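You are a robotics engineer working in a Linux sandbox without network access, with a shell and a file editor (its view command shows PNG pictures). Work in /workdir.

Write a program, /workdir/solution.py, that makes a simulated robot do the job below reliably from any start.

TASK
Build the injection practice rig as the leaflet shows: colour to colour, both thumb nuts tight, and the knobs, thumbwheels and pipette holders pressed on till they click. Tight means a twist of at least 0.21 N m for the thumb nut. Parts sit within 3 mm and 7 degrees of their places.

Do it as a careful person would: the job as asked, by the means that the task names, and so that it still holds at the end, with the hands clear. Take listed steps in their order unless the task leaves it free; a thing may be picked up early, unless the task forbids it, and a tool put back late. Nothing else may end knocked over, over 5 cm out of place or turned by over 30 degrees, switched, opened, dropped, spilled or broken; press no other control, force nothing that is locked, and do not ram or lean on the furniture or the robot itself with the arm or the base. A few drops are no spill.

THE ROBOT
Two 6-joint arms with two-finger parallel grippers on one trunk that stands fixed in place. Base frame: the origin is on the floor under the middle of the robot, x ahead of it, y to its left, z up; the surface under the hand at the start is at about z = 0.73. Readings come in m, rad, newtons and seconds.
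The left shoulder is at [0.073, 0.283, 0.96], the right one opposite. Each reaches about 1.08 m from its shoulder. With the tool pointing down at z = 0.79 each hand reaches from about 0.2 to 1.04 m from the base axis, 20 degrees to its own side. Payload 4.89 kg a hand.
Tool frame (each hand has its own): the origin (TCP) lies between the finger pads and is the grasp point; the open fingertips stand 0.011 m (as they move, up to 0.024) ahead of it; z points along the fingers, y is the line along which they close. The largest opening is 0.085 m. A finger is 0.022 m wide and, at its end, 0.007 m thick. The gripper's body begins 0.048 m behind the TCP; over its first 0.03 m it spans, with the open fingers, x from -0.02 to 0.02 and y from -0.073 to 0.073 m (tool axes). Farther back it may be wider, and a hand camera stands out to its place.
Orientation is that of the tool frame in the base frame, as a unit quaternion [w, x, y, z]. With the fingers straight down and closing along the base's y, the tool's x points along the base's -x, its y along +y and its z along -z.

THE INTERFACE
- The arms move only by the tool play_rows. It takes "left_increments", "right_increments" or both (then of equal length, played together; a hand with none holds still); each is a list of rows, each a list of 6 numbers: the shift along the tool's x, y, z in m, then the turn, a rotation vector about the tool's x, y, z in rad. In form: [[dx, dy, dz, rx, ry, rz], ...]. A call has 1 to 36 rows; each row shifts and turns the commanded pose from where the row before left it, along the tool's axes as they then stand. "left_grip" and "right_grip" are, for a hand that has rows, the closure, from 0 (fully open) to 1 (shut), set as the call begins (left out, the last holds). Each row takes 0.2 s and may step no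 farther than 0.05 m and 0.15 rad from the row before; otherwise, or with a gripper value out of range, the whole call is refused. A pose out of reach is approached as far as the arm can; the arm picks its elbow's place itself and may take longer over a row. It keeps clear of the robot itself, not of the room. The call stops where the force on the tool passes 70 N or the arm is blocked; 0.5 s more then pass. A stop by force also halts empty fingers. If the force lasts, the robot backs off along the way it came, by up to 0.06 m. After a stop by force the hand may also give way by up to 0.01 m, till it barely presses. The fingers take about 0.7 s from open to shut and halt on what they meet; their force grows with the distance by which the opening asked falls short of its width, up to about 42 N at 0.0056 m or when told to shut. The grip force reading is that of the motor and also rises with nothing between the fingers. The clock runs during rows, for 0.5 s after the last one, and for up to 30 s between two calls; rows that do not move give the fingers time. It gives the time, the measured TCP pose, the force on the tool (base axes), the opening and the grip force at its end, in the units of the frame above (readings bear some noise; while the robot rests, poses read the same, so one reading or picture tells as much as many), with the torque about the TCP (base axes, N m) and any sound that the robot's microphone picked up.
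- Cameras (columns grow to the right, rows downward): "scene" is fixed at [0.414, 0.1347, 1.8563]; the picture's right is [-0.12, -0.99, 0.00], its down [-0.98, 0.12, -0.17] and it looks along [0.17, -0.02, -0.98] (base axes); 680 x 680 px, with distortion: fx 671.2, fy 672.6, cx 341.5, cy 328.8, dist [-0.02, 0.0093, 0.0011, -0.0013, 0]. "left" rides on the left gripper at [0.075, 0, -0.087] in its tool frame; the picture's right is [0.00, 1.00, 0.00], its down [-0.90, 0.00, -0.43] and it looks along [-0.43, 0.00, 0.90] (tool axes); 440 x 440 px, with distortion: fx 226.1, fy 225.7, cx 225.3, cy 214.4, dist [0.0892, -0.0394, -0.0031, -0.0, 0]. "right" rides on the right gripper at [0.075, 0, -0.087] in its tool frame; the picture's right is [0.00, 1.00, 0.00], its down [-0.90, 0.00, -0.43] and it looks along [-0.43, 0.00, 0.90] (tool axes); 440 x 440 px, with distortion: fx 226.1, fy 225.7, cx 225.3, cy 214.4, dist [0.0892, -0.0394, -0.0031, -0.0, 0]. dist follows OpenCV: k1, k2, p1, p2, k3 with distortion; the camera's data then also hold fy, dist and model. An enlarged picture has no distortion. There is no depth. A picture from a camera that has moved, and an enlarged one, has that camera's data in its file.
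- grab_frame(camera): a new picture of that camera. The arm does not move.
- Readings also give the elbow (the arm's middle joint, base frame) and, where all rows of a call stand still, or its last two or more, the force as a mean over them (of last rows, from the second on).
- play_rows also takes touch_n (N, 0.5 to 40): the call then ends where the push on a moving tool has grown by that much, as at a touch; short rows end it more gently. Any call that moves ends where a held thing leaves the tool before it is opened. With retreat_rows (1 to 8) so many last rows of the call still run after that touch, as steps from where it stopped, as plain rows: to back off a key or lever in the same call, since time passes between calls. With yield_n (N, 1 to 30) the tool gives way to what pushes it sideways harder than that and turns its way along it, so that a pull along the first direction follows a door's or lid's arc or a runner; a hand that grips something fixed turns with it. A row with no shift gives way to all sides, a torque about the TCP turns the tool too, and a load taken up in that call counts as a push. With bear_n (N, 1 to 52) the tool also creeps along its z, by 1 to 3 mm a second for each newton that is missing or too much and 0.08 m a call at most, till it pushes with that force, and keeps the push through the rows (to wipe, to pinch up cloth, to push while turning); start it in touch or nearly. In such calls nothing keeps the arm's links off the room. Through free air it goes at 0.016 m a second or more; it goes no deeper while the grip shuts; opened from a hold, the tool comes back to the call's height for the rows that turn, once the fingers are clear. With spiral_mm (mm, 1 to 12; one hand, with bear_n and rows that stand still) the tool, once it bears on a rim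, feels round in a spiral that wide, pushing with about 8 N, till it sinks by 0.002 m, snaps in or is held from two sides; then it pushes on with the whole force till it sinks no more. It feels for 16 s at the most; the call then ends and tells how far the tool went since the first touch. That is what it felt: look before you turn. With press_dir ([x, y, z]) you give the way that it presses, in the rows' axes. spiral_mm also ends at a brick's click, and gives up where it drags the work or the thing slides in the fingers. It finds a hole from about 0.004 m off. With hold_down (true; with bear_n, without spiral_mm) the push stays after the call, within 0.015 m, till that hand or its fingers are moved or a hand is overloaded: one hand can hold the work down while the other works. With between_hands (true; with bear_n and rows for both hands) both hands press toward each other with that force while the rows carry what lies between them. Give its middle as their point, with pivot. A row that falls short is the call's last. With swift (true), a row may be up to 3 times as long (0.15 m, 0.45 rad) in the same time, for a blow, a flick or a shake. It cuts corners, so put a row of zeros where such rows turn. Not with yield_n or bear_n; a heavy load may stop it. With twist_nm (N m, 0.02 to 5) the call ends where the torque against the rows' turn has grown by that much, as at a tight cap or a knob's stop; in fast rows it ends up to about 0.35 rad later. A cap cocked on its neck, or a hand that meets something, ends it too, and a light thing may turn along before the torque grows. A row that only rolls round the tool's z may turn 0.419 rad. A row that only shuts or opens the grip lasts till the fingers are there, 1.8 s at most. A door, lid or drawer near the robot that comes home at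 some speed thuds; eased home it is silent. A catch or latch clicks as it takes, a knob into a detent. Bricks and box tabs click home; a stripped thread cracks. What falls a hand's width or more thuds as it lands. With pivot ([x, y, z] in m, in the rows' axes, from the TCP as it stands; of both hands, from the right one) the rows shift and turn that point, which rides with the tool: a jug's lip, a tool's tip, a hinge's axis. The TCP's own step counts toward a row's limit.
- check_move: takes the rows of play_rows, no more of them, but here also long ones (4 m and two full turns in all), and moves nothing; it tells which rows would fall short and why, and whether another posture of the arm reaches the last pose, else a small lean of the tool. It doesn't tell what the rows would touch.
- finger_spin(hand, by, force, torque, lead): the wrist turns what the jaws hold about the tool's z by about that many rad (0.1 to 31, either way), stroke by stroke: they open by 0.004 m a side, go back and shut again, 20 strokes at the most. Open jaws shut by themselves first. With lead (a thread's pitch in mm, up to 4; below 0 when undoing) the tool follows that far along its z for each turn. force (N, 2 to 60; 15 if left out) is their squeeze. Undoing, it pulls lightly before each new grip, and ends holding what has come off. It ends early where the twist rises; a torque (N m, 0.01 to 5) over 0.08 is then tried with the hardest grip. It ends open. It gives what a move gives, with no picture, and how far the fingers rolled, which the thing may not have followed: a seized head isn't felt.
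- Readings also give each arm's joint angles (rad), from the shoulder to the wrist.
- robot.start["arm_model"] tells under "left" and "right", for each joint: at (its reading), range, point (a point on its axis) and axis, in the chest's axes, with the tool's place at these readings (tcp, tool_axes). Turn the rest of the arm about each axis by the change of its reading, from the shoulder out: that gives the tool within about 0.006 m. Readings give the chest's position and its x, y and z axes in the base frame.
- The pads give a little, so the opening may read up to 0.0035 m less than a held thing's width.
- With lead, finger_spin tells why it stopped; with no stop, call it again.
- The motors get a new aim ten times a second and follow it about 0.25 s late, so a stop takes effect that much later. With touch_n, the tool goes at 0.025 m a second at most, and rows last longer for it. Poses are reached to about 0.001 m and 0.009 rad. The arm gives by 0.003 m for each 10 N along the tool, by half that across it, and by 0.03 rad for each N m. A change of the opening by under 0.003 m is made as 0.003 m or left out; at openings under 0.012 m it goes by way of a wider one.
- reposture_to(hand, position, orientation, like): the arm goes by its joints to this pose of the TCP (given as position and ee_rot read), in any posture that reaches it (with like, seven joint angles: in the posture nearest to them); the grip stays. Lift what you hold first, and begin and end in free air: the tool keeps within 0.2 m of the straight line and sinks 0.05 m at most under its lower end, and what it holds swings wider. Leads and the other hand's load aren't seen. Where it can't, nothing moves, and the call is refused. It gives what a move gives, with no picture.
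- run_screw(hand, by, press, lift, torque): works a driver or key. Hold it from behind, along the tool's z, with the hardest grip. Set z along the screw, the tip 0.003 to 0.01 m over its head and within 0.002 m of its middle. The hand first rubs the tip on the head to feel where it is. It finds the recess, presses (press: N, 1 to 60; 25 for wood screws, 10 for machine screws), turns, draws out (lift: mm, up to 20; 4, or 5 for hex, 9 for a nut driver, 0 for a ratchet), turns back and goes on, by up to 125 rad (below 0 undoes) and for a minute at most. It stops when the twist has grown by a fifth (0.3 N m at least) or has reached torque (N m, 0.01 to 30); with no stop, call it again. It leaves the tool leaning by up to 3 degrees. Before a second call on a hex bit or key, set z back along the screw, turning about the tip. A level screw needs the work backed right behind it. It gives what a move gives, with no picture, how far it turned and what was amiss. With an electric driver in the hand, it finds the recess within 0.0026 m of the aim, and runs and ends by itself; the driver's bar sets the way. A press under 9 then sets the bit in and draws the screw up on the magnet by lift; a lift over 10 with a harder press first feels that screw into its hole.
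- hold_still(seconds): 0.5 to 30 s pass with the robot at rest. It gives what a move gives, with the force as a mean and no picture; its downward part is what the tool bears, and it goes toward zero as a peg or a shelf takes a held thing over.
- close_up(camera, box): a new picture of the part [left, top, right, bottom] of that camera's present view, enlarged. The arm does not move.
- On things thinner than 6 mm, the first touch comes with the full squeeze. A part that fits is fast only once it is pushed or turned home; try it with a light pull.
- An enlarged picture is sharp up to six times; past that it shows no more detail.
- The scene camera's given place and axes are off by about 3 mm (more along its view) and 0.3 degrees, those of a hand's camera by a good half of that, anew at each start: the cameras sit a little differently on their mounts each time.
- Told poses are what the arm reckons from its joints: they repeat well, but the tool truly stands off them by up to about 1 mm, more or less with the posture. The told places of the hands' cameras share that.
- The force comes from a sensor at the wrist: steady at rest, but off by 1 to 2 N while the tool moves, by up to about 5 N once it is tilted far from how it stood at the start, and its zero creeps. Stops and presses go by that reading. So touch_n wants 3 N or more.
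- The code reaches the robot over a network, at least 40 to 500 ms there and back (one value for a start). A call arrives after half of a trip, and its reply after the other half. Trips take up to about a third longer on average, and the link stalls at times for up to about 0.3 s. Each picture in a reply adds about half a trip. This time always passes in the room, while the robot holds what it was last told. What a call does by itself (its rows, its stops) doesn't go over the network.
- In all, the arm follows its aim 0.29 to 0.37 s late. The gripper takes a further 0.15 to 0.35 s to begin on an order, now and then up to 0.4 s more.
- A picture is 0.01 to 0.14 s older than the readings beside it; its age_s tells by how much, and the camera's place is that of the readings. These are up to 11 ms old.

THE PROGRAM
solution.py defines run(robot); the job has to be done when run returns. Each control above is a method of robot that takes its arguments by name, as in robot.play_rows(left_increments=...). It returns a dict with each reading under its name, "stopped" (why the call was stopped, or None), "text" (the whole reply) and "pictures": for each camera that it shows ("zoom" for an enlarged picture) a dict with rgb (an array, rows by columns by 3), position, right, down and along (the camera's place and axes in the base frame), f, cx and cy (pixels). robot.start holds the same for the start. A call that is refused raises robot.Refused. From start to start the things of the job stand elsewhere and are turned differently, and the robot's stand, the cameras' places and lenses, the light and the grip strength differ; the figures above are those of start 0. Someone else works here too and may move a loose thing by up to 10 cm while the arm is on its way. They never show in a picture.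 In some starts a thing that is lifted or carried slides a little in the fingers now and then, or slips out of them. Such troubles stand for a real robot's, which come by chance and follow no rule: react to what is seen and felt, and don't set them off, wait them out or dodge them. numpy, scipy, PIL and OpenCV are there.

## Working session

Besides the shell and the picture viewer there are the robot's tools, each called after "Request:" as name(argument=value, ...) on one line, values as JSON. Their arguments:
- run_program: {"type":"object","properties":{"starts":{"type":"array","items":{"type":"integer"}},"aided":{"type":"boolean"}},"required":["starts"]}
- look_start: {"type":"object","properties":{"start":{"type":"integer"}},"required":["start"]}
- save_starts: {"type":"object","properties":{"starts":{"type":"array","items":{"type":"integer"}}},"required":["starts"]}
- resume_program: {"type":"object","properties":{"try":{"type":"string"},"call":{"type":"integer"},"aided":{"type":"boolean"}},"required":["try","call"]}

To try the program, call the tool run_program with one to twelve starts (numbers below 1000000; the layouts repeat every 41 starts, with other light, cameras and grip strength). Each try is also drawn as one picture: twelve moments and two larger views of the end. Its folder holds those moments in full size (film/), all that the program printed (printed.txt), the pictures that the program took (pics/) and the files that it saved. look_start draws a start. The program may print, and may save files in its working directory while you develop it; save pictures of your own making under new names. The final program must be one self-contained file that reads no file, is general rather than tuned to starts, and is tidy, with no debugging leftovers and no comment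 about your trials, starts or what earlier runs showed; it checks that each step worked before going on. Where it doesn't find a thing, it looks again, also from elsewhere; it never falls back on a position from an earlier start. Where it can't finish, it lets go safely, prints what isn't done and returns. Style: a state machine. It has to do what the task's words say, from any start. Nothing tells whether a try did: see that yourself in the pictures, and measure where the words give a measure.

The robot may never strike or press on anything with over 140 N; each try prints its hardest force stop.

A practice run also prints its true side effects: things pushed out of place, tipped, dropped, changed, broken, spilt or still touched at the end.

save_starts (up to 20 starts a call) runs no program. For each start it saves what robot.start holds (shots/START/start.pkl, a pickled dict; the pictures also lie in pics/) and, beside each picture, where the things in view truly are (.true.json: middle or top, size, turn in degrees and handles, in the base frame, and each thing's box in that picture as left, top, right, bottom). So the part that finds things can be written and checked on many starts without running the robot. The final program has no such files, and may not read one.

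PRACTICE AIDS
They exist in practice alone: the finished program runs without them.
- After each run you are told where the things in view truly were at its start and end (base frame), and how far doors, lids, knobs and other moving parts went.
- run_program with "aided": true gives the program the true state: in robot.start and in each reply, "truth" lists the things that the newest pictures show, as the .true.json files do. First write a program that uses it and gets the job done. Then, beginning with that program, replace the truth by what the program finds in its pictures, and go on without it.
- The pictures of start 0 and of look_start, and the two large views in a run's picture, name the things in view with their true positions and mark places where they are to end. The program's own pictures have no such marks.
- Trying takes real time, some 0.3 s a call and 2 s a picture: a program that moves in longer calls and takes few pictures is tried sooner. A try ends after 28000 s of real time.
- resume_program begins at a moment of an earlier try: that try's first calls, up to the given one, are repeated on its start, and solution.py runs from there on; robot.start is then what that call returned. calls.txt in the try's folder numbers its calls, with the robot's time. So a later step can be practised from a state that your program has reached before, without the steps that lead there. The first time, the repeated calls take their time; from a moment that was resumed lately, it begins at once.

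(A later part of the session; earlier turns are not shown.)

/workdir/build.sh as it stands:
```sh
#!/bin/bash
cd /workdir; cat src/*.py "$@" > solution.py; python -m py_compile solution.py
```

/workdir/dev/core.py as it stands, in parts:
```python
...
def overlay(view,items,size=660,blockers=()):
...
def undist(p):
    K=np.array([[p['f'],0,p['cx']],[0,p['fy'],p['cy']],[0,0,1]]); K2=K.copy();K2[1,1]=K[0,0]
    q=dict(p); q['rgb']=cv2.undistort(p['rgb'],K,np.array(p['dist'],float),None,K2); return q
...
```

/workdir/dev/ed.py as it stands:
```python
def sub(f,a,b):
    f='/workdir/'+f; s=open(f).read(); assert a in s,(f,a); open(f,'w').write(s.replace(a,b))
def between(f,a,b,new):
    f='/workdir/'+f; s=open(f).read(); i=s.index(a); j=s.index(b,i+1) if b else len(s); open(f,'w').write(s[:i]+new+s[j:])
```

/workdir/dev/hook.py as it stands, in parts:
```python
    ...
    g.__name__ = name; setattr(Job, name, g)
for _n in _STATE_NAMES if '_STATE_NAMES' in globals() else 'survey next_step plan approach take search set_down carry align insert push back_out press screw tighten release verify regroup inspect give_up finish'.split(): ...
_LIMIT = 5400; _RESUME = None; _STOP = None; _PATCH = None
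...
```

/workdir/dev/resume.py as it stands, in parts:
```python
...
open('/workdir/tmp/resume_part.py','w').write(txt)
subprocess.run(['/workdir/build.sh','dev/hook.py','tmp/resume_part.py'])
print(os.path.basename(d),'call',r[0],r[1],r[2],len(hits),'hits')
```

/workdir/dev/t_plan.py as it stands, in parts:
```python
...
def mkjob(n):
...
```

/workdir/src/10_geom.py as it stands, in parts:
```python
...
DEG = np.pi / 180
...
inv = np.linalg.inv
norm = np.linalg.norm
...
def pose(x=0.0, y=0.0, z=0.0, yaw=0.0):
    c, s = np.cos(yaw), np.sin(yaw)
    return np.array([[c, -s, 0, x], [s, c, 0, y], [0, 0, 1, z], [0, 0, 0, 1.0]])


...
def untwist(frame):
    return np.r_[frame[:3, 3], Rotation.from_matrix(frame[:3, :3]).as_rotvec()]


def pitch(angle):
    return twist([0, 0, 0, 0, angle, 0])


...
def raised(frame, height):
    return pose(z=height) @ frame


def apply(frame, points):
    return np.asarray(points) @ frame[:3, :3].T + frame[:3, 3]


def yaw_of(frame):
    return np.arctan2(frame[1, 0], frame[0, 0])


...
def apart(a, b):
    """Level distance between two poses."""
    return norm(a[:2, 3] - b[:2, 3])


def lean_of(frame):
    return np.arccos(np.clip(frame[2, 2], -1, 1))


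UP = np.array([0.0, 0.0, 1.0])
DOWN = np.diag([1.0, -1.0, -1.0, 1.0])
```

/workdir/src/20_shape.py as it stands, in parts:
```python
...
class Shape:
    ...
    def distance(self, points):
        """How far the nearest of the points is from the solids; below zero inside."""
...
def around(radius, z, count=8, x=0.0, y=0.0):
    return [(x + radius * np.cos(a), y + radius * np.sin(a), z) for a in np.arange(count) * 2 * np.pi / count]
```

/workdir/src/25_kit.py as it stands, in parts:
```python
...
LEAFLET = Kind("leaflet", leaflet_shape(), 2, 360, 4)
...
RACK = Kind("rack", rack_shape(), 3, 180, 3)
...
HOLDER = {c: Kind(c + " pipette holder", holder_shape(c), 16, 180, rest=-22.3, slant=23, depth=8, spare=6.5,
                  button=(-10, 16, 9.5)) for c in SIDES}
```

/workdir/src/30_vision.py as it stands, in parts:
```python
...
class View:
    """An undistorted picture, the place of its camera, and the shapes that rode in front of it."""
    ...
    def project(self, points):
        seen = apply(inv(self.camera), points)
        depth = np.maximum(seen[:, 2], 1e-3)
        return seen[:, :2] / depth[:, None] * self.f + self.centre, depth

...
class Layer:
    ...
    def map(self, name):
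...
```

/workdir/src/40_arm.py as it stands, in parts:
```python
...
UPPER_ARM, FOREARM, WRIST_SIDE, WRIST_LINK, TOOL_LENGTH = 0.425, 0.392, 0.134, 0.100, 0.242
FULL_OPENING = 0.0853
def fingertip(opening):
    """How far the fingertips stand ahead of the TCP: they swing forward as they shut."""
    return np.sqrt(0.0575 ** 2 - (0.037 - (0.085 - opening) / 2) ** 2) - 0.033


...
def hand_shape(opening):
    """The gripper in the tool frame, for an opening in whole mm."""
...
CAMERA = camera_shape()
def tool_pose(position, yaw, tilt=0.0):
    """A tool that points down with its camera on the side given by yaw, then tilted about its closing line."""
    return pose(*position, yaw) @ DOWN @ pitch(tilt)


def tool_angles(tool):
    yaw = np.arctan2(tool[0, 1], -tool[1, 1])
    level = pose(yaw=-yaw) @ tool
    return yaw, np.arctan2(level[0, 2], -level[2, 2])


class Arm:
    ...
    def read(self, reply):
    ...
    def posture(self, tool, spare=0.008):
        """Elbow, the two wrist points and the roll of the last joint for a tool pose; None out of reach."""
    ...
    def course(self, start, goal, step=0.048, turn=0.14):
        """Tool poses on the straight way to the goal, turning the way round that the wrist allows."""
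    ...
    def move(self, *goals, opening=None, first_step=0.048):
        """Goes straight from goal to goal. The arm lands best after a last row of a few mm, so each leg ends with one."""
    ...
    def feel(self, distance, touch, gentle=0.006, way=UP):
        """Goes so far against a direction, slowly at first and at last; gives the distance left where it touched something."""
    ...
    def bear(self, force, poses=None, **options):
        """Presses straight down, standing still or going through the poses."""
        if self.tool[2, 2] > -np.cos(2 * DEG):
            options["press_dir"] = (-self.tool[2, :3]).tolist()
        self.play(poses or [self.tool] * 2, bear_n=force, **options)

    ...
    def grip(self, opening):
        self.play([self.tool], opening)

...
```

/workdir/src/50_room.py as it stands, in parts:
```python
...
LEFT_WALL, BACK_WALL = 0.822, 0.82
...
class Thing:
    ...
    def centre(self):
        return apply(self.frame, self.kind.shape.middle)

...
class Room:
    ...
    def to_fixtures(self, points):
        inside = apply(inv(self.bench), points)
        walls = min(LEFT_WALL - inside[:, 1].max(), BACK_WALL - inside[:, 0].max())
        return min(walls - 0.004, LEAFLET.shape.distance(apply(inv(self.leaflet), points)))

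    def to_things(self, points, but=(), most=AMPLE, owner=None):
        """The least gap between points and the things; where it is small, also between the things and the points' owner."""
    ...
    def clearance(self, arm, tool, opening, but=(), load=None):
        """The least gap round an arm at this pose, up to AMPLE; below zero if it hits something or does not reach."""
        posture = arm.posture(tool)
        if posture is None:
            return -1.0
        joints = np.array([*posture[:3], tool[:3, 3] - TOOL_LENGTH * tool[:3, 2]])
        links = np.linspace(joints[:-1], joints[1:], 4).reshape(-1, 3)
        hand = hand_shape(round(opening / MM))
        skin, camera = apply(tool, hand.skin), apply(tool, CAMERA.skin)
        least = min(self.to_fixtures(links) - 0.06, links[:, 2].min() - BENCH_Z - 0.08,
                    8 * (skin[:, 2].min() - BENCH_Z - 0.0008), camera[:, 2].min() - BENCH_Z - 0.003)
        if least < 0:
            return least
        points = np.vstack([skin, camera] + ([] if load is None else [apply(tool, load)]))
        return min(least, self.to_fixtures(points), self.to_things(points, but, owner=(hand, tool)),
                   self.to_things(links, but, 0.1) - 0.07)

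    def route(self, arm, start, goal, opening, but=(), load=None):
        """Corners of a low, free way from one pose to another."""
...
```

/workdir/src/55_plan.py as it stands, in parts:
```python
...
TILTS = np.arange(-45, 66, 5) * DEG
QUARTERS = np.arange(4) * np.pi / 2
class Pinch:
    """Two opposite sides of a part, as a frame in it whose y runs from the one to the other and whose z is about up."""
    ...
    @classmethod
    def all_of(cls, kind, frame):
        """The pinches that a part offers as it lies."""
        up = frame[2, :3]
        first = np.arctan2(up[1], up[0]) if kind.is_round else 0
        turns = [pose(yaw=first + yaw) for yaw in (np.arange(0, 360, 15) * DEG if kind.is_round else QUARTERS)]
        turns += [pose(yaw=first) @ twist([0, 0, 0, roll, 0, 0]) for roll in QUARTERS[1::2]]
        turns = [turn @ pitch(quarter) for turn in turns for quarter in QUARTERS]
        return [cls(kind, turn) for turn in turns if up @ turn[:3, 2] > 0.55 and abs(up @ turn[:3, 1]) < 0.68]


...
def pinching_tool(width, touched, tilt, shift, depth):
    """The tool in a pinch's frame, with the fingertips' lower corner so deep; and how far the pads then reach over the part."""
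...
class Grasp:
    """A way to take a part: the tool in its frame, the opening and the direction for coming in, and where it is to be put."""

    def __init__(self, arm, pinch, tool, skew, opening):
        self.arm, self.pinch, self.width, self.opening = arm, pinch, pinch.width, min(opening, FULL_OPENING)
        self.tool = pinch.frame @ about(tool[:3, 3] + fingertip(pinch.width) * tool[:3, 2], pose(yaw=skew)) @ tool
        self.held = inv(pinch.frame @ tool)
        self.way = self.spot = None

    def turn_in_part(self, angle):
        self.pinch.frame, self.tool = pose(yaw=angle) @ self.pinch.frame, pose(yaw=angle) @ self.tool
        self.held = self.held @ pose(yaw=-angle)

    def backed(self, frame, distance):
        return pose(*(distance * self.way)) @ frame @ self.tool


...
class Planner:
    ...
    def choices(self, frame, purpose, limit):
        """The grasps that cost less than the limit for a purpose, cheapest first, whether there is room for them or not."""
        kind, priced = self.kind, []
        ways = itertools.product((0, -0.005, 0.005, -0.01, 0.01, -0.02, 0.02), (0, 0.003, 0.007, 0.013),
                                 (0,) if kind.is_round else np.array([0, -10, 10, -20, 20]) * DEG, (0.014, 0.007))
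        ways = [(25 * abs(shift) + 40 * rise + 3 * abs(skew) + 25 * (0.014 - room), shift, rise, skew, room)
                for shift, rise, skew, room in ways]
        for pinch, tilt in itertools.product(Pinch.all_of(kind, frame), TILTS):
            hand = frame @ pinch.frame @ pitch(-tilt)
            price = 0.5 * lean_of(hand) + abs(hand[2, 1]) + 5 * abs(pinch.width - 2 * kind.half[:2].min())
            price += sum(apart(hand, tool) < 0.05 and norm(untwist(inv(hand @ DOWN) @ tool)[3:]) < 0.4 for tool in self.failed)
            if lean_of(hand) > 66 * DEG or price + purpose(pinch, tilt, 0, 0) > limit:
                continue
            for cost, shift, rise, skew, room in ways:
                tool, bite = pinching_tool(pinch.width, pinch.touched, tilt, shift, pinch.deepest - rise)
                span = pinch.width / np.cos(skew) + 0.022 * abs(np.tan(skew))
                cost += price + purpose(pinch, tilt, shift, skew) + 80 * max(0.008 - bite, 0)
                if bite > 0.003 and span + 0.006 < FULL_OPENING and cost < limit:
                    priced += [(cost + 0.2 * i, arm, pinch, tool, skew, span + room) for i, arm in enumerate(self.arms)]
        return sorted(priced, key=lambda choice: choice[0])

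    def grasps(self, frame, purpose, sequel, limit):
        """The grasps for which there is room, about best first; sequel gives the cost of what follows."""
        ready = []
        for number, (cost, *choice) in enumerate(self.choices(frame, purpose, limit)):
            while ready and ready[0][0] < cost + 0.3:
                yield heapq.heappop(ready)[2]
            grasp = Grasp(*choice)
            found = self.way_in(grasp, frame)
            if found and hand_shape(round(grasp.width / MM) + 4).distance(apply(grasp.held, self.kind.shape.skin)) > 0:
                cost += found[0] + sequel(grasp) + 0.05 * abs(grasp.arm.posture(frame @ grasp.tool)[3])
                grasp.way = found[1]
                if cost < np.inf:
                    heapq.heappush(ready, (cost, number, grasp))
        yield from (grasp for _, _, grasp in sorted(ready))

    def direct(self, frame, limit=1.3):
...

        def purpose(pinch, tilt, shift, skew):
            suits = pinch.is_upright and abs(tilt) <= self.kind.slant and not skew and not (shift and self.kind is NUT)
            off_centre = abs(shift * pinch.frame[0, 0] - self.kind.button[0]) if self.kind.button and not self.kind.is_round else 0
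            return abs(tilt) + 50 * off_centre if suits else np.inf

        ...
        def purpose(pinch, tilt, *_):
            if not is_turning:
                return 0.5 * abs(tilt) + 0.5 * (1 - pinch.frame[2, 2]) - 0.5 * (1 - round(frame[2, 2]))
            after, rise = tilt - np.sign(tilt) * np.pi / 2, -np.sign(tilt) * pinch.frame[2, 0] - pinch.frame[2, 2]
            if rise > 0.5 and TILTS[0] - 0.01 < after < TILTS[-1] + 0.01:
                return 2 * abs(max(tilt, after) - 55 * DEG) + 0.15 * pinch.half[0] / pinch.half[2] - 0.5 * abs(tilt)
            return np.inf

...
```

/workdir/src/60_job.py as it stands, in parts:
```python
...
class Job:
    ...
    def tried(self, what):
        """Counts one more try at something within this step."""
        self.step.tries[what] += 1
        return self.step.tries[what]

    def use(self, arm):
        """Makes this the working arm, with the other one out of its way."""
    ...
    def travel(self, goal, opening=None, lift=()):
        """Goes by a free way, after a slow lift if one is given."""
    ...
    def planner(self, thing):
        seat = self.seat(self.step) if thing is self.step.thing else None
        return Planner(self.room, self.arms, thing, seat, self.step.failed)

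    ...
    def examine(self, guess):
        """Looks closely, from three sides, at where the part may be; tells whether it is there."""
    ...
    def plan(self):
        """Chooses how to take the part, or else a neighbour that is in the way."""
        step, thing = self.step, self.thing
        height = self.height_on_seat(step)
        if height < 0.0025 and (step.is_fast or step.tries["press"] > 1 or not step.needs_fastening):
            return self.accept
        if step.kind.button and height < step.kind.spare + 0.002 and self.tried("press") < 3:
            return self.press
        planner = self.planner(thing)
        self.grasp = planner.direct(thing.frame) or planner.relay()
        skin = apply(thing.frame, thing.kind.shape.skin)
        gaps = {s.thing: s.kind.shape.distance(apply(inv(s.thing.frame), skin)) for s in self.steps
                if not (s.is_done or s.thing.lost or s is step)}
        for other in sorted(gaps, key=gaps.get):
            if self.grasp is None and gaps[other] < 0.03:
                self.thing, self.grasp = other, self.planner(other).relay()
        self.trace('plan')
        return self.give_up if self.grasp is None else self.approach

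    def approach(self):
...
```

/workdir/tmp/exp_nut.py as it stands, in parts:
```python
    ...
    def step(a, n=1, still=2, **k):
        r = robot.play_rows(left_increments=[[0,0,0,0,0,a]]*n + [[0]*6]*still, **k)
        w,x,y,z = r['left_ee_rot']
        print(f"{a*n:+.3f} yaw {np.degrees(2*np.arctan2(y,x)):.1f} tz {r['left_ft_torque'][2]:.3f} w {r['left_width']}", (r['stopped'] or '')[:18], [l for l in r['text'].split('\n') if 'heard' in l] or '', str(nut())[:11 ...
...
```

Request:
resume_program(try="022_start3", call=352, aided=true)

```text
start 3: the program ran to its end; ended at 849 s after 39 calls; force stops 0; side effects: none; picture: runs/028_start3/film.png
truly, at the start (base frame, m): injection rig base middle [0.748, 0.143, 0.776], turned -91.0 degrees; riser block middle [0.724, 0.38, 0.737], turned -168.0 degrees; teal coarse drive middle [1.055, 0.401, 0.745], turned 66.0 degrees; fine drive middle [0.823, 0.362, 0.739], turned 69.0 degrees; gold holder arm middle [0.582, 0.305, 0.74], turned -52.0 degrees; teal injector barrel middle [0.859, 0.443, 0.757], turned 53.0 degrees; riser block middle [0.622, 0.104, 0.737], turned -102.0 degrees; red coarse drive middle [0.686, -0.088, 0.745], turned -12.0 degrees; fine drive middle [0.879, -0.159, 0.739], turned -85.0 degrees; gold holder arm middle [0.72, -0.197, 0.74], turned -85.0 degrees; red injector barrel middle [0.759, -0.05, 0.757], turned 74.0 degrees; round stage insert middle [0.763, 0.488, 0.737], turned -30.0 degrees; practice dish middle [0.807, -0.112, 0.736], turned -58.0 degrees; thumb nut middle [0.608, 0.173, 0.738], turned -174.0 degrees; blue drive knob middle [0.671, 0.523, 0.739], turned -157.0 degrees; black injector thumbwheel middle [0.842, 0.516, 0.738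], turned 167.0 degrees
truly, at the end (base frame, m): injection rig base middle [0.748, 0.144, 0.776], turned -91.0 degrees; riser block middle [0.78, 0.273, 0.753], turned -91.0 degrees; teal coarse drive middle [0.762, 0.275, 0.775], turned -91.0 degrees; fine drive middle [0.78, 0.273, 0.791], turned -91.0 degrees; gold holder arm middle [0.78, 0.263, 0.81], turned -91.0 degrees; teal injector barrel middle [0.859, 0.443, 0.757], turned 53.0 degrees; red coarse drive middle [0.759, 0.012, 0.775], turned -91.0 degrees; fine drive middle [0.775, 0.013, 0.791], turned 89.0 degrees; gold holder arm middle [0.776, 0.024, 0.81], turned 89.0 degrees; red injector barrel middle [0.759, -0.05, 0.757], turned 74.0 degrees; round stage insert middle [0.778, 0.143, 0.756], turned -108.0 degrees; practice dish middle [0.779, 0.143, 0.765], turned -81.0 degrees; thumb nut middle [0.78, 0.283, 0.82], turned 176.0 degrees; blue drive knob middle [0.744, 0.284, 0.791], turned 21.0 degrees; black injector thumbwheel middle [0.842, 0.516, 0.738], turned 167.0 degrees; teal pipette holder middle [0.777, 0.2, 0.809], turned -92.0 degrees
-0.1 [-0.8  0.1 17.8] [ 0.22  0.27 -0.02]
-0.1 [ 0.6 -0.4 12.6] [ 0.16  0.23 -0.02]
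0.0 [ 2.1 -1.   7. ] [ 0.13  0.2  -0.03]
0.0 [ 2.5 -1.2  3.1] [ 0.05  0.12 -0.03]
0.0 [ 4.4 -2.  -4.3] [-0.05  0.05 -0.03]
0.0 [ 3.3 -3.9 -8. ] [-0.12  0.   -0.03]
0.8 [  5.8  -3.  -12.1] [-0.09  0.01 -0.02]
```

```bash
cd /workdir; cut -c1-150 runs/028_start3/trace.txt | grep -v " base merit"; cat dev/t_plan.py
```

```text
    1 plan teal pipette holder left w18 o32 ang [-91.  -4.] tcp [-10.   0.  27.]
    2 approach merit 0.92/121
    3 gripped 18.0 left=-0.22
    4 in hand merit 0.86/116 shift [-0.1 0.4 0.0 0.1 0.4 -0.3]
    6 support merit 0.91/108 shift [0.5 0.0 0.0 0.0 -0.0 -0.7]
    7 lowered shift [0.3 -0.5 -8.4 0.1 0.1 -0.0] shorts=[1.9]
    8 pushed shift [0.4 -0.6 -7.9 0.2 -0.1 0.2] short=1.37 force=[-6.5 0.8 25.5]
      !! call 365: None ['heard: snap']
    9 pushed shift [-0.5 -0.4 -0.9 -0.1 -0.1 0.3] short=-5.62 force=[-14.1 -2.3 29.5]
   10 verify merit 0.92/121 shift [-1.0 -0.2 0.1 0.1 0.0 -0.6]
== call 369 t=811 cpu=1 real=185 teal pipette holder on the teal side
== call 369 t=811 cpu=1 real=185 red pipette holder on the red side
   11 plan red pipette holder left w18 o32 ang [89. -4.] tcp [-10.   0.  27.]
   12 approach merit 0.81/120
   13 gripped 18.0 left=0.08
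   14 in hand merit 0.87/116 shift [-0.8 0.4 -0.0 0.4 1.0 -0.3]
   16 support merit 0.90/106 shift [0.5 0.7 0.0 0.0 0.0 -0.0]
   17 lowered shift [-0.1 0.0 -7.4 0.0 -0.3 0.1] shorts=[0.8]
      !! call 380: None ['heard: snap']
   18 pushed shift [-1.2 0.2 -0.8 -0.4 0.4 0.1] short=-5.56 force=[-4.5 3.0 23.7]
   19 verify merit 0.89/121 shift [-0.8 0.2 0.2 -0.1 0.0 -0.0]
== call 391 t=849 cpu=2 real=320 teal barrel on the teal side
UPTO='60'
exec(open('/workdir/dev/core.py').read())
NAMES={'riser block':RISER,'fine drive':FINE,'gold holder arm':GOLD,'teal coarse drive':COARSE['teal'],'red coarse drive':COARSE['red'],'teal injector barrel':BARREL['teal'],'red injector barrel':BARREL['red'],'round stage insert':INSERT,'practice dish':DISH,'thumb nut':NUT,'blue drive knob':KNOB,'black injector thumbwheel':WHEEL,'injection rig base':BASE}
B=pickle.load(open('/workdir/tmp/bench.pkl','rb'));LF=pickle.load(open('/workdir/tmp/leaf.pkl','rb'))
class Rb: pass
Job.trace=lambda *a,**k:None
def mkjob(n):
    rb=Rb(); rb.start=pickle.load(open(f'/workdir/shots/{n}/start.pkl','rb')); job=Job(rb)
    room=job.room=Room(B[n],LF[n]); room.things=[Thing(NAMES[t['name']],pose(*t['centre'][:2],BENCH_Z,t['yaw']*DEG)) for t in truth_of(n) if t['name'] in NAMES]
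    job.base=room.things[0]
    if np.sin(yaw_of(job.base.frame))>0: job.base.frame=job.base.frame@pose(yaw=np.pi)
    rack=Thing(RACK,job.base.frame@pose(0.01,0.135)); room.things.append(rack)
    room.things+=[Thing(k,rack.frame@pose(yaw=f)@pose(-0.097,0,0.06)@pitch(4*DEG)) for k,f in zip(HOLDER.values(),(0,np.pi))]
    spare=list(room.things)
    for s in job.steps:
        c=[t for t in spare if t.kind is s.kind]
        if c: s.thing=min(c,key=lambda t: SIDES.get(s.side,0)*t.frame[1,3]); spare.remove(s.thing)
        else: s.thing=Thing(s.kind,np.eye(4),True); room.things.append(s.thing)
    return job
def chain(job,s):
    out=''
    for i in range(6):
        job.step=s; job.thing=s.thing; st=job.plan(); g=job.grasp
        if g is None: return out+'NONE'
        job.arms.sort(key=lambda a:a is not g.arm)
        t=lean_of(job.thing.frame@g.tool@DOWN)/DEG
        out+=g.arm.name[0].upper()+(f'{t:.0f}' if t>1 else '')+('n' if job.thing is not s.thing else '')
        if g.spot is None: return out
        job.thing.frame=g.spot; out+='>'
    return out+'LOOP'
if __name__=='__main__':
  for n in map(int,sys.argv[1:]):
    job=mkjob(n); out=[]; t0=time.time()
    for s in job.steps:
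        t1=time.time()
        out.append('-' if s.thing.lost else chain(job,s)+(f'({time.time()-t1:.0f}s)' if time.time()-t1>4 else ''))
        s.thing.frame=job.seat(s); s.thing.seated=True; s.thing.lost=False
    print(n,' '.join(out),f'{time.time()-t0:.0f}s',flush=True)
```

```bash
cd /workdir && (timeout 500 python dev/t_plan.py 0 1 2 4 5 6 7 8 9 10 11 12 > tmp/p1.txt 2>&1 & timeout 500 python dev/t_plan.py 13 14 15 16 17 18 20 21 22 23 24 > tmp/p2.txt 2>&1; wait); cat tmp/p1.txt tmp/p2.txt; ls shots/12/pics
```

```text
0 L R L L L25>L L L25>L L L L L5>L - L25>L - L4 L4 L L L - 8s
1 L L L L L L L L L10>L L L - L - L4 L4 L L L - 3s
2 L L5 L L L10>L L L25>L L L L L - L20 - L4 L4 L15 L L - 6s
4 L10 L R>L(18s) R L L L L L L L5>L - L - L4 L4 L20 R L - 21s
5 R R L L L L L L R>L(10s) L L5>L - L - L4 L4 L5 L L30>L - 16s
6 L5 L L L L L L L L L L10>L - L - L4 L4 L30 L L - 5s
7 L L L L L L L L L L L15>L - L20 - L4 L4 L5 L L25>L - 9s
8 L L L L L15>L L L10>L L L L L25>L - L5 - L4 L4 L L L15 - 4s
9 L5 L L R L L L L L L L35>L - L20 - L4 L4 L10 L L - 6s
10 L L L L L L L L L R L - L20 - L4 L4 L15 R5 L - 3s
11 L R L15>L L L20>L L L L L L L25>L(4s) - L - L4 L4 L L L15 - 7s
12 NONE R L L L R10>R L L L20>L L L - L - L4 R4 R R L - 4s
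13 L L5 L25>L R L L L30>L R L L L10>L - L5 - L4 L4 L15 L L - 6s
14 L L L20>L L L25>L L L L L R5>L L25>L - L - L4 L4 L5 L10 L - 8s
15 L L L L L L L L L15>L L L15>L - L15 - L4 L4 L R L10 - 5s
16 L R L30>L L L L L L L L L20>L - L - L4 L4 L L L10 - 4s
17 L L L L L L L20>L L L20>L L L - L30>L5 - L4 L4 L L L10 - 7s
18 L30>L L L L L L L25>L L L L L15>L - L5 - L4 L4 L L L10 - 6s
20 L L L L L15>L L L35>L L L10>L R L - L5 - L4 L4 L L L20 - 5s
21 L L15(12s) L15>L L L L L L L L L15>L(6s) - L15 - L4 L4 L L L - 21s
22 L5 L L L L10>L L L L L L L15>L - L10 - L4 L4 L20 L L10 - 5s
23 L20>L L L L L10>L L L L L L L - L20 - L4 L4 L L L - 6s
24 L15 L L15>L R L L L L L L L - L45>L(4s) - L4 L4 L25 L L10 - 9s
000_left.json
000_left.png
000_left.true.json
000_right.json
000_right.png
000_right.true.json
000_scene.json
000_scene.png
000_scene.true.json
```

```bash
cd /workdir && cat > tmp/an3.py <<'EOF'
__name__='x'
exec(open('/workdir/dev/t_plan.py').read())
np.set_printoptions(precision=1,suppress=True)
for n in range(26):
    try: job=mkjob(n)
    except Exception as e: print(n,e); continue
    r=job.room
    g=sorted((LEAFLET.shape.distance(apply(inv(r.leaflet)@t.frame,t.kind.shape.skin)),t.kind.name,apply(inv(r.leaflet),t.frame[:3,3])[:2]*1000) for t in r.things if not t.lost and t.kind is not RACK and t.kind not in HOLDER.values())
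    if g[0][0]<0.05: print(n,[(round(a*1000),b,c) for a,b,c in g if a<0.05])
job=mkjob(12); s=job.robot.start
v=View(undist(s['pictures']['scene']))
im=overlay(v,[(LEAFLET.shape,job.room.leaflet)]+[(t.kind.shape,t.frame) for t in job.room.things if not t.lost],2040)
c=v.project(job.steps[0].thing.frame[None,:3,3])[0][0]*3; x,y=c.astype(int)
cv2.imwrite('/workdir/tmp/a.png',im[max(y-400,0):y+500,max(x-700,0):x+500])
print(job.steps[0].thing.frame[:3,3]*1000)
EOF
python tmp/an3.py
```

```text
0 [(35, 'dish', array([  55.6, -265. ]))]
5 [(31, 'fine drive', array([-55.9, 159.2]))]
6 [(34, 'knob', array([-45.7, 160.5])), (48, 'thumb nut', array([ 69.5, 273.8]))]
7 [(34, 'fine drive', array([-28.1, 261.5]))]
8 [(14, 'stage insert', array([-43. , 200.6]))]
9 [(48, 'gold arm', array([-60.1, 207.7]))]
11 [(33, 'stage insert', array([-32.4, 263.2]))]
12 [(31, 'stage insert', array([ 84.2, 270.8])), (38, 'riser', array([-44.6, 252.2])), (45, 'red coarse drive', array([  52., -296.])), (46, 'teal coarse drive', array([-76.3, 174.8])), (50, 'dish', array([ -68.6, -192.2]))]
13 [(40, 'riser', array([ -45.4, -257.5]))]
14 [(47, 'stage insert', array([-75.6, 152.9]))]
15 [(36, 'thumbwheel', array([ 57.4, 264.1])), (47, 'stage insert', array([-76.3, 158. ]))]
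16 [(49, 'stage insert', array([-77.6, 124.7]))]
17 [(41, 'thumb nut', array([ 59.7, 267. ]))]
19 [(35, 'fine drive', array([ -62.8, -128.5])), (36, 'red barrel', array([  78. , -258.3])), (44, 'gold arm', array([-44.4, 271.1])), (47, 'stage insert', array([ 53.2, 286.8]))]
20 [(41, 'red barrel', array([ -51.5, -209.3])), (41, 'gold arm', array([  -4.6, -264.4]))]
25 [(33, 'thumbwheel', array([-21.8, 255.9]))]
[1080.  294.  730.]
```

View /workdir/tmp/a.png

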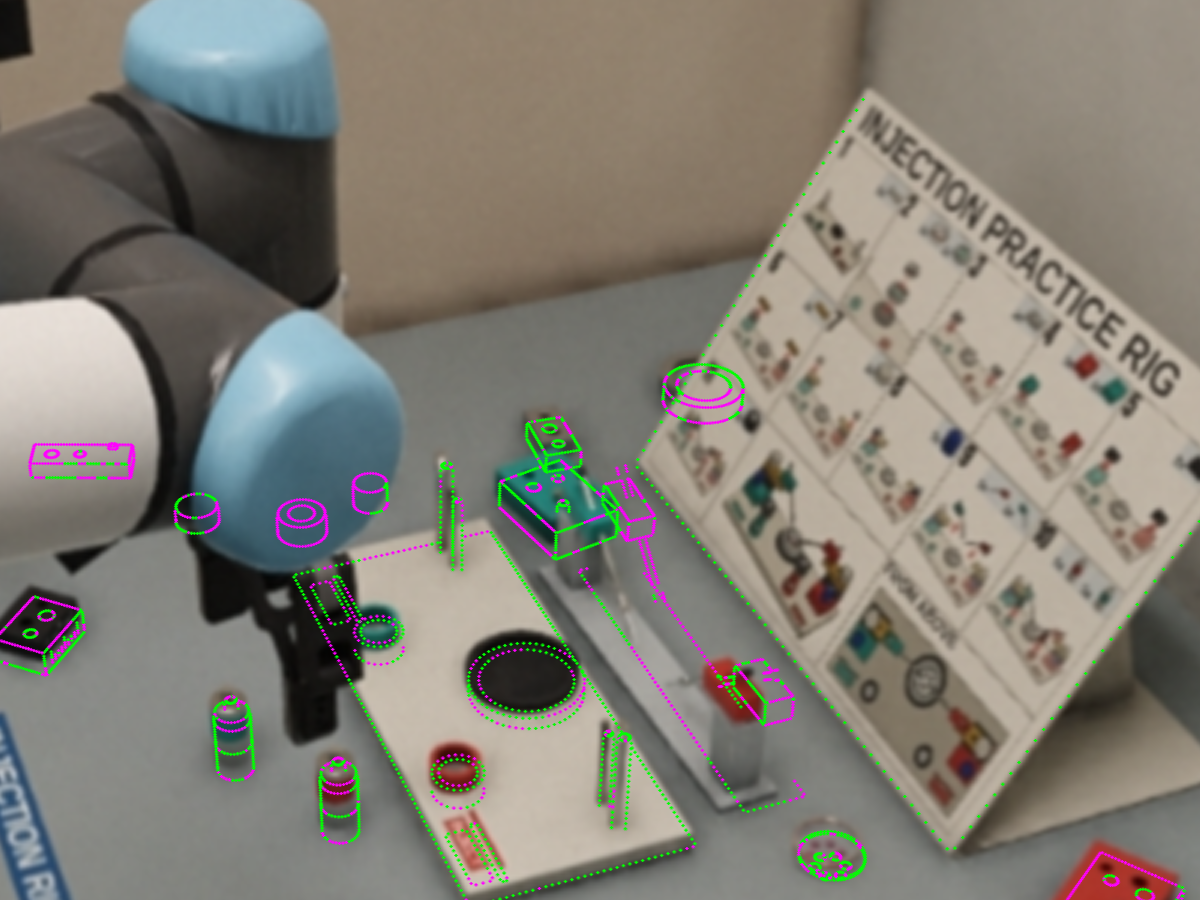

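```bash
cd /workdir && cat > tmp/an4.py <<'EOF'
__name__='x'
exec(open('/workdir/dev/t_plan.py').read())
np.set_printoptions(precision=1,suppress=True,linewidth=200)
job=mkjob(12); r=job.room; th=job.steps[0].thing; arm=job.arms[1]
print('leaflet yaw',yaw_of(r.leaflet)/DEG,'bench',r.bench[:2,3],yaw_of(r.bench)/DEG, arm.shoulder*1000)
for yaw in range(120,241,5):
    best=None
    for tilt in range(-60,61,2):
        for fl in (0,180):
          for sh in (0,0.008,-0.008):
            tool=pose(*th.frame[:3,3],(yaw+fl)*DEG)@pose(z=0.007)@pinching_tool(0.058,(0,0,0.007),tilt*DEG,sh,0.002)[0]
            po=arm.posture(tool)
            if po is None: continue
            joints=np.array([*po[:3],tool[:3,3]-TOOL_LENGTH*tool[:3,2]]); links=np.linspace(joints[:-1],joints[1:],4).reshape(-1,3)
            pts=np.vstack([apply(tool,hand_shape(65).skin),apply(tool,CAMERA.skin)])
            g=np.array([r.to_fixtures(links)-0.06,r.to_fixtures(pts),r.to_things(pts,[th])])*1000
            if best is None or g.min()>best[0].min(): best=g,tilt,fl,sh,(LEFT_WALL-apply(inv(r.bench),joints)[:,1])*1000
    if best: print(yaw,*best)
EOF
python tmp/an4.py
```

```text
leaflet yaw -5.5680739755797735 bench [ 0.4 -0.3] -6.827886365948785 [ 60.1 420.  960.1]
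125 [-133.1   19.6   29.4] -52 0 0.008 [ 49.  -69.1  58.1  30.2]
130 [-103.    26.4   30. ] -42 0 0.008 [ 65.7 -39.   89.8  64.9]
135 [-85.2  16.2  30. ] -40 0 0 [ 75.2 -21.2 108.4  85.9]
140 [-68.1  14.8  30. ] -34 0 0.008 [ 84.4  -4.1 126.2 105.3]
145 [-55.4  12.2  30. ] -32 0 0.008 [ 91.2   8.6 139.5 120. ]
150 [-43.1   6.3  30. ] -30 0 0.008 [ 97.7  20.9 152.2 134.2]
155 [-33.7   1.6  30. ] -30 0 0.008 [102.5  30.3 161.8 144.9]
160 [-22.4  -0.3  30. ] 28 180 -0.008 [108.6  41.6 173.6 157.9]
165 [-13.1  -0.1  30. ] 28 180 -0.008 [113.4  50.9 183.1 168.5]
170 [-3.7 -0.5 30. ] -28 0 0.008 [118.3  60.3 192.7 179.3]
175 [ 5.8 -0.4 30. ] -28 0 0.008 [123.3  69.8 202.5 190.1]
180 [15.3 -1.1 30. ] -28 0 0.008 [128.3  79.3 212.2 200.9]
185 [29.3 -0.6 18.8] -40 0 -0.008 [134.7  93.3 226.4 217.7]
190 [39.2 -1.2 30. ] 38 180 0.008 [140.4 103.2 236.5 228.7]
195 [75.4 -0.8 10.6] 58 180 -0.008 [158.3 139.4 273.2 270.1]
200 [88.7 -1.  16.5] 58 180 0 [166.  152.7 286.6 284.4]
205 [90.5 -0.9  0.9] -48 0 0 [167.4 154.5 288.5 285.9]
210 [102.2  -1.2  27. ] 54 180 -0.008 [181.7 181.2 315.2 315. ]
```

```bash
cd /workdir && python - <<'EOF'
exec(open('dev/ed.py').read())
f='src/55_plan.py'
sub(f,'''    def all_of(cls, kind, frame):
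        """The pinches that a part offers as it lies."""''','''    def all_of(cls, kind, frame, step):
        """The pinches that a part offers as it lies; on a round one, so many degrees apart."""''')
sub(f,'(np.arange(0, 360, 15) * DEG if kind.is_round else QUARTERS)','(np.arange(0, 360, step) * DEG if kind.is_round else QUARTERS)')
sub(f,'''    """A way to take a part: the tool in its frame, the opening and the direction for coming in, and where it is to be put."""

    def __init__(self, arm, pinch, tool, skew, opening):''','''    """A way to take a part: the tool in its frame, the opening and the direction for coming in, and where it is to be put.

    The hand may come in skewed or off to one side; the fingers then set the part straight as they shut.
    """

    def __init__(self, arm, pinch, tool, skew, aside, opening):''')
sub(f,'pose(yaw=skew)) @ tool','pose(y=aside, yaw=skew)) @ tool')
between(f,'        ways = itertools.product((0, -0.005','    def grasps(','''        skews = [0] if kind.is_round else np.array([0, -10, 10, -20, 20]) * DEG
        entries = [*itertools.product(skews, [0], (0.014, 0.007)), (0, 0.011, 0.006), (0, -0.011, 0.006)]
        ways = [(25 * abs(shift) + 40 * rise + 3 * abs(skew) + 50 * abs(aside) + 25 * (0.014 - room), shift, rise, skew, aside, room)
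                for shift in (0, -0.005, 0.005, -0.01, 0.01, -0.02, 0.02) for rise in (0, 0.003, 0.007, 0.013)
                for skew, aside, room in entries]
        is_cramped = self.room.to_fixtures(apply(frame, kind.shape.skin)) < 0.05
        for pinch, tilt in itertools.product(Pinch.all_of(kind, frame, 5 if is_cramped else 15), TILTS):
            hand = frame @ pinch.frame @ pitch(-tilt)
            price = 0.5 * lean_of(hand) + abs(hand[2, 1]) + 5 * abs(pinch.width - 2 * kind.half[:2].min())
            price += sum(apart(hand, tool) < 0.05 and norm(untwist(inv(hand @ DOWN) @ tool)[3:]) < 0.4 for tool in self.failed)
            if lean_of(hand) > 66 * DEG or price > limit or purpose(pinch, tilt, 0, False) == np.inf:
                continue
            for cost, shift, rise, skew, aside, room in ways:
                tool, bite = pinching_tool(pinch.width, pinch.touched, tilt, shift, pinch.deepest - rise)
                span = pinch.width / np.cos(skew) + 0.022 * abs(np.tan(skew)) + 2 * abs(aside)
                cost += price + purpose(pinch, tilt, shift, bool(skew or aside)) + 80 * max(0.008 - bite, 0)
                if bite > 0.003 and span + 0.005 < FULL_OPENING and cost < limit:
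                    priced += [(cost + 0.2 * i, arm, pinch, tool, skew, aside, span + room) for i, arm in enumerate(self.arms)]
        return sorted(priced, key=lambda choice: choice[0])

''')
sub(f,'def purpose(pinch, tilt, shift, skew):','def purpose(pinch, tilt, shift, is_askew):')
sub(f,'and not skew and not','and not is_askew and not')
sub('src/50_room.py','self.to_fixtures(links) - 0.06,','self.to_fixtures(links) - 0.055,')
EOF
timeout 500 python dev/t_plan.py 12 0 15
```

```text
12 NONE(5s) R L L L R10>R L L L20>L L L - L - L4 R4 R R L - 9s
0 L R L L L25>L L L25>L L L L L - L20 - L4 L4 L L L - 6s
15 L L L L L L L L L10>L L L15>L - L15 - L4 L4 L R L10 - 7s
```

```bash
cd /workdir && cat > tmp/an4.py <<'EOF'
__name__='x'
exec(open('/workdir/dev/t_plan.py').read())
np.set_printoptions(precision=1,suppress=True,linewidth=200)
job=mkjob(12); r=job.room; th=job.steps[0].thing; arm=job.arms[1]
edge=apply(r.leaflet,np.linspace((0,.211,.002),(.154,.211,.259),200))
for yaw in range(160,200,5):
    res=[]
    for tilt in range(-60,66,5):
        for fl in (0,180):
          for sh in (0,0.01,-0.01):
           for asd in (0.011,-0.011):
            tool=pose(*th.frame[:3,3],(yaw+fl)*DEG)@pose(y=asd,z=0.007)@pinching_tool(0.058,(0,0,0.007),tilt*DEG,sh,0.002)[0]
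            po=arm.posture(tool)
            if po is None: continue
            joints=np.array([*po[:3],tool[:3,3]-TOOL_LENGTH*tool[:3,2]]); links=np.linspace(joints[:-1],joints[1:],4).reshape(-1,3)
            pts=np.vstack([apply(tool,hand_shape(85).skin),apply(tool,CAMERA.skin)])
            g=np.array([r.to_fixtures(links)-0.055,r.to_fixtures(pts),r.to_things(pts,[th]),hand_shape(85).distance(apply(inv(tool),edge))])*1000
            res.append((g.min(),g,tilt,fl,sh,asd))
    for b in sorted(res,key=lambda b:-b[0])[:2]: print(yaw,*b[1:])
EOF
python tmp/an4.py
```

```text
160 [-8.2 -1.5 30.  -6.7] -30 0 0 0.011
160 [-8.2 -1.5 30.  -6.7] 30 180 0 -0.011
165 [-4.4 -1.9 18.8 -5.7] -40 0 0 0.011
165 [-4.4 -1.9 30.  -5.7] 40 180 0 -0.011
170 [ 5.2 -1.7 -3.2 -3.6] -50 0 0 0.011
170 [ 7.  -1.8  7.9 -5.5] -45 0 -0.01 0.011
175 [ 1.1 -0.6 -1.4 -1.3] -50 0 0.01 -0.011
175 [ 1.4 -1.2  7.9 -1.7] -45 0 0.01 -0.011
180 [36.8 -1.8 -3.2 -3.9] -50 0 0.01 0.011
180 [17.2 -1.8 -3.2 -3.9] -50 0 0.01 -0.011
185 [50.7 -1.7 -3.2 -2.9] -50 0 0 0.011
185 [31.2 -1.3 -3.2 -2.9] -50 0 0 -0.011
190 [41.4 -1.  30.  -5.3] 40 180 -0.01 0.011
190 [60.2 -2.  16.2 -5.3] -40 0 0.01 0.011
195 [88.7 -1.8 -1.8 -4.3] -60 0 0 0.011
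195 [69.7 -0.3  7.9 -4.3] 60 180 0 0.011
```

```bash
cd /workdir && python - <<'EOF'
exec(open('dev/ed.py').read())
f='src/55_plan.py'
sub(f,'''and where it is to be put.

    The hand may come in skewed or off to one side; the fingers then set the part straight as they shut.
    """

    def __init__(self, arm, pinch, tool, skew, aside, opening):''','''and where it is to be put."""

    def __init__(self, arm, pinch, tool, skew, opening):''')
sub(f,'pose(y=aside, yaw=skew)) @ tool','pose(yaw=skew)) @ tool')
between(f,'        skews = [0] if','    def grasps(','''        skews = [0] if kind.is_round else np.array([0, -10, 10, -20, 20]) * DEG
        ways = [(25 * abs(shift) + 40 * rise + 3 * abs(skew) + 25 * (0.014 - room), shift, rise, skew, room)
                for shift in (0, -0.005, 0.005, -0.01, 0.01, -0.02, 0.02) for rise in (0, 0.003, 0.007, 0.013)
                for skew in skews for room in (0.014, 0.007)]
        is_cramped = self.room.to_fixtures(apply(frame, kind.shape.skin)) < 0.05
        for pinch, tilt in itertools.product(Pinch.all_of(kind, frame, 5 if is_cramped else 15), TILTS):
            hand = frame @ pinch.frame @ pitch(-tilt)
            price = 0.5 * lean_of(hand) + abs(hand[2, 1]) + 5 * abs(pinch.width - 2 * kind.half[:2].min())
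            price += sum(apart(hand, tool) < 0.05 and norm(untwist(inv(hand @ DOWN) @ tool)[3:]) < 0.4 for tool in self.failed)
            if lean_of(hand) > 66 * DEG or price > limit or purpose(pinch, tilt, 0, 0) == np.inf:
                continue
            for cost, shift, rise, skew, room in ways:
                tool, bite = pinching_tool(pinch.width, pinch.touched, tilt, shift, pinch.deepest - rise)
                span = pinch.width / np.cos(skew) + 0.022 * abs(np.tan(skew))
                cost += price + purpose(pinch, tilt, shift, skew) + 80 * max(0.008 - bite, 0)
                if bite > 0.003 and span + 0.006 < FULL_OPENING and cost < limit:
                    priced += [(cost + 0.2 * i, arm, pinch, tool, skew, span + room) for i, arm in enumerate(self.arms)]
        return sorted(priced, key=lambda choice: choice[0])

''')
sub(f,'def purpose(pinch, tilt, shift, is_askew):','def purpose(pinch, tilt, shift, skew):')
sub(f,'and not is_askew and not','and not skew and not')
s=open(f).read().rstrip('\n')+'''

    def drag(self):
        """For a part that no grasp gets at: an arm, its pose with the shut fingertips on the part, and a free way to draw it."""
        room, thing, shape = self.room, self.thing, self.kind.shape
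        skin = apply(raised(thing.frame, 0.002), shape.skin)
        top = np.array([*thing.centre[:2], apply(thing.frame, shape.hulls[0])[:, 2].max()])

        def gap(way):
            return min(room.to_things(skin + way, [thing]), room.to_fixtures(skin + way))

        def is_free(arm, tool, *shifts):
            return all(room.clearance(arm, pose(*shift) @ tool, 0, [thing]) > 0.003 for shift in shifts)

        points = top + np.array([(0, 0, 0), *around(0.55 * self.kind.half[:2].min(), 0, 4)])
        hands = ((arm, tool_pose(point, yaw, tilt) @ pose(0.011 * np.sign(tilt), 0, -fingertip(0))) for tilt in sorted(TILTS, key=abs)
                 for point in points for yaw in np.arange(0, 360, 10) * DEG for arm in self.arms)
        hands = list(itertools.islice((hand for hand in hands if is_free(*hand, 0 * UP, 0.025 * UP)), 40))
        ways = np.vstack([around(length, 0, 24) for length in (0.03, 0.06, 0.1, 0.14)])
        ways = ways[apply(inv(room.bench), top + ways)[:, 0] > 0.06]
        for way in sorted(ways, key=lambda way: 0.3 * way[0] - gap(way)):
            path = np.linspace(0 * way, way, 9)[1:]
            for arm, tool in hands if min(map(gap, path)) > min(gap(0 * way), 0.002) - 0.001 else ():
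                if is_free(arm, tool, *path, way + 0.025 * UP):
                    return arm, tool, way
        return None
'''
open(f,'w').write(s)
f='src/60_job.py'
sub(f,'''        return self.give_up if self.grasp is None else self.approach
''','''        return self.drag if self.grasp is None else self.approach

    def drag(self):
        """Draws the part out of a tight place with the fingertips."""
        thing = self.thing = self.step.thing
        found = self.planner(thing).drag()
        self.trace('drag', way=found and found[2], ang=found and np.array(tool_angles(found[1])) / DEG)
        if found:
            arm, tool, way = found
            self.use(arm)
            self.travel(raised(tool, 0.025), 0)
            arm.feel(0.031, 4)
            start = arm.tool
            arm.bear(6, [start] * 2 + arm.course(start, pose(*way) @ start, 0.006))
            self.trace('dragged', shift=untwist(inv(tool) @ start), force=arm.force)
            thing.frame = pose(*(arm.tool - start)[:2, 3]) @ thing.frame
            arm.move(raised(arm.tool, 0.03), first_step=0.015)
        self.examine(thing.frame)
        return self.next_step
''')
sub('dev/hook.py','insert push','insert drag push')
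sub('dev/t_plan.py',"        if g is None: return out+'NONE'\n","""        if g is None:
            d=job.planner(s.thing).drag()
            if d is None: return out+'NONE'
            s.thing.frame=pose(*d[2])@s.thing.frame; out+=f'drag{np.round(d[2][:2]*100)}{np.round(np.array(tool_angles(d[1]))/DEG)}'; continue
""")
EOF
timeout 500 python dev/t_plan.py 12; grep -n "def travel" -A9 src/60_job.py
```

```text
12 drag[-12.   7.][-170.  -45.]L15(5s) R L L L R10>R L L L20>L L L - L - L4 R4 R R L - 8s
86:    def travel(self, goal, opening=None, lift=()):
87-        """Goes by a free way, after a slow lift if one is given."""
88-        arm = self.arm
89-        but, load = ((), None) if self.held is None else ([self.thing], self.load())
90-        corners = self.room.route(arm, [arm.tool, *lift][-1], goal, max(opening or 0, arm.opening), but, load)
91-        arm.move(*lift, *corners, opening=opening, first_step=0.015 if lift else 0.048)
92-        if self.held is not None and arm.opening < self.grasp.width - 0.0035:
93-            raise Dropped("the fingers are empty")
94-
95-    def view_from(self, target, distance, yaw, keep_yaw=0.3):
```

```bash
cd /workdir && python - <<'EOF'
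exec(open('dev/ed.py').read())
f='src/60_job.py'
sub(f,'''        corners = self.room.route(arm,''','''        if opening is not None and opening < arm.opening and self.room.clearance(arm, goal, arm.opening) < 0.01:
            arm.grip(opening)
        corners = self.room.route(arm,''')
sub(f,'''        return self.drag if self.grasp is None else self.approach
''','''        if self.grasp:
            return self.approach
        return self.drag if self.tried("drag") < 7 else self.give_up
''')
EOF
./build.sh dev/hook.py
```

```text
(no output)
```

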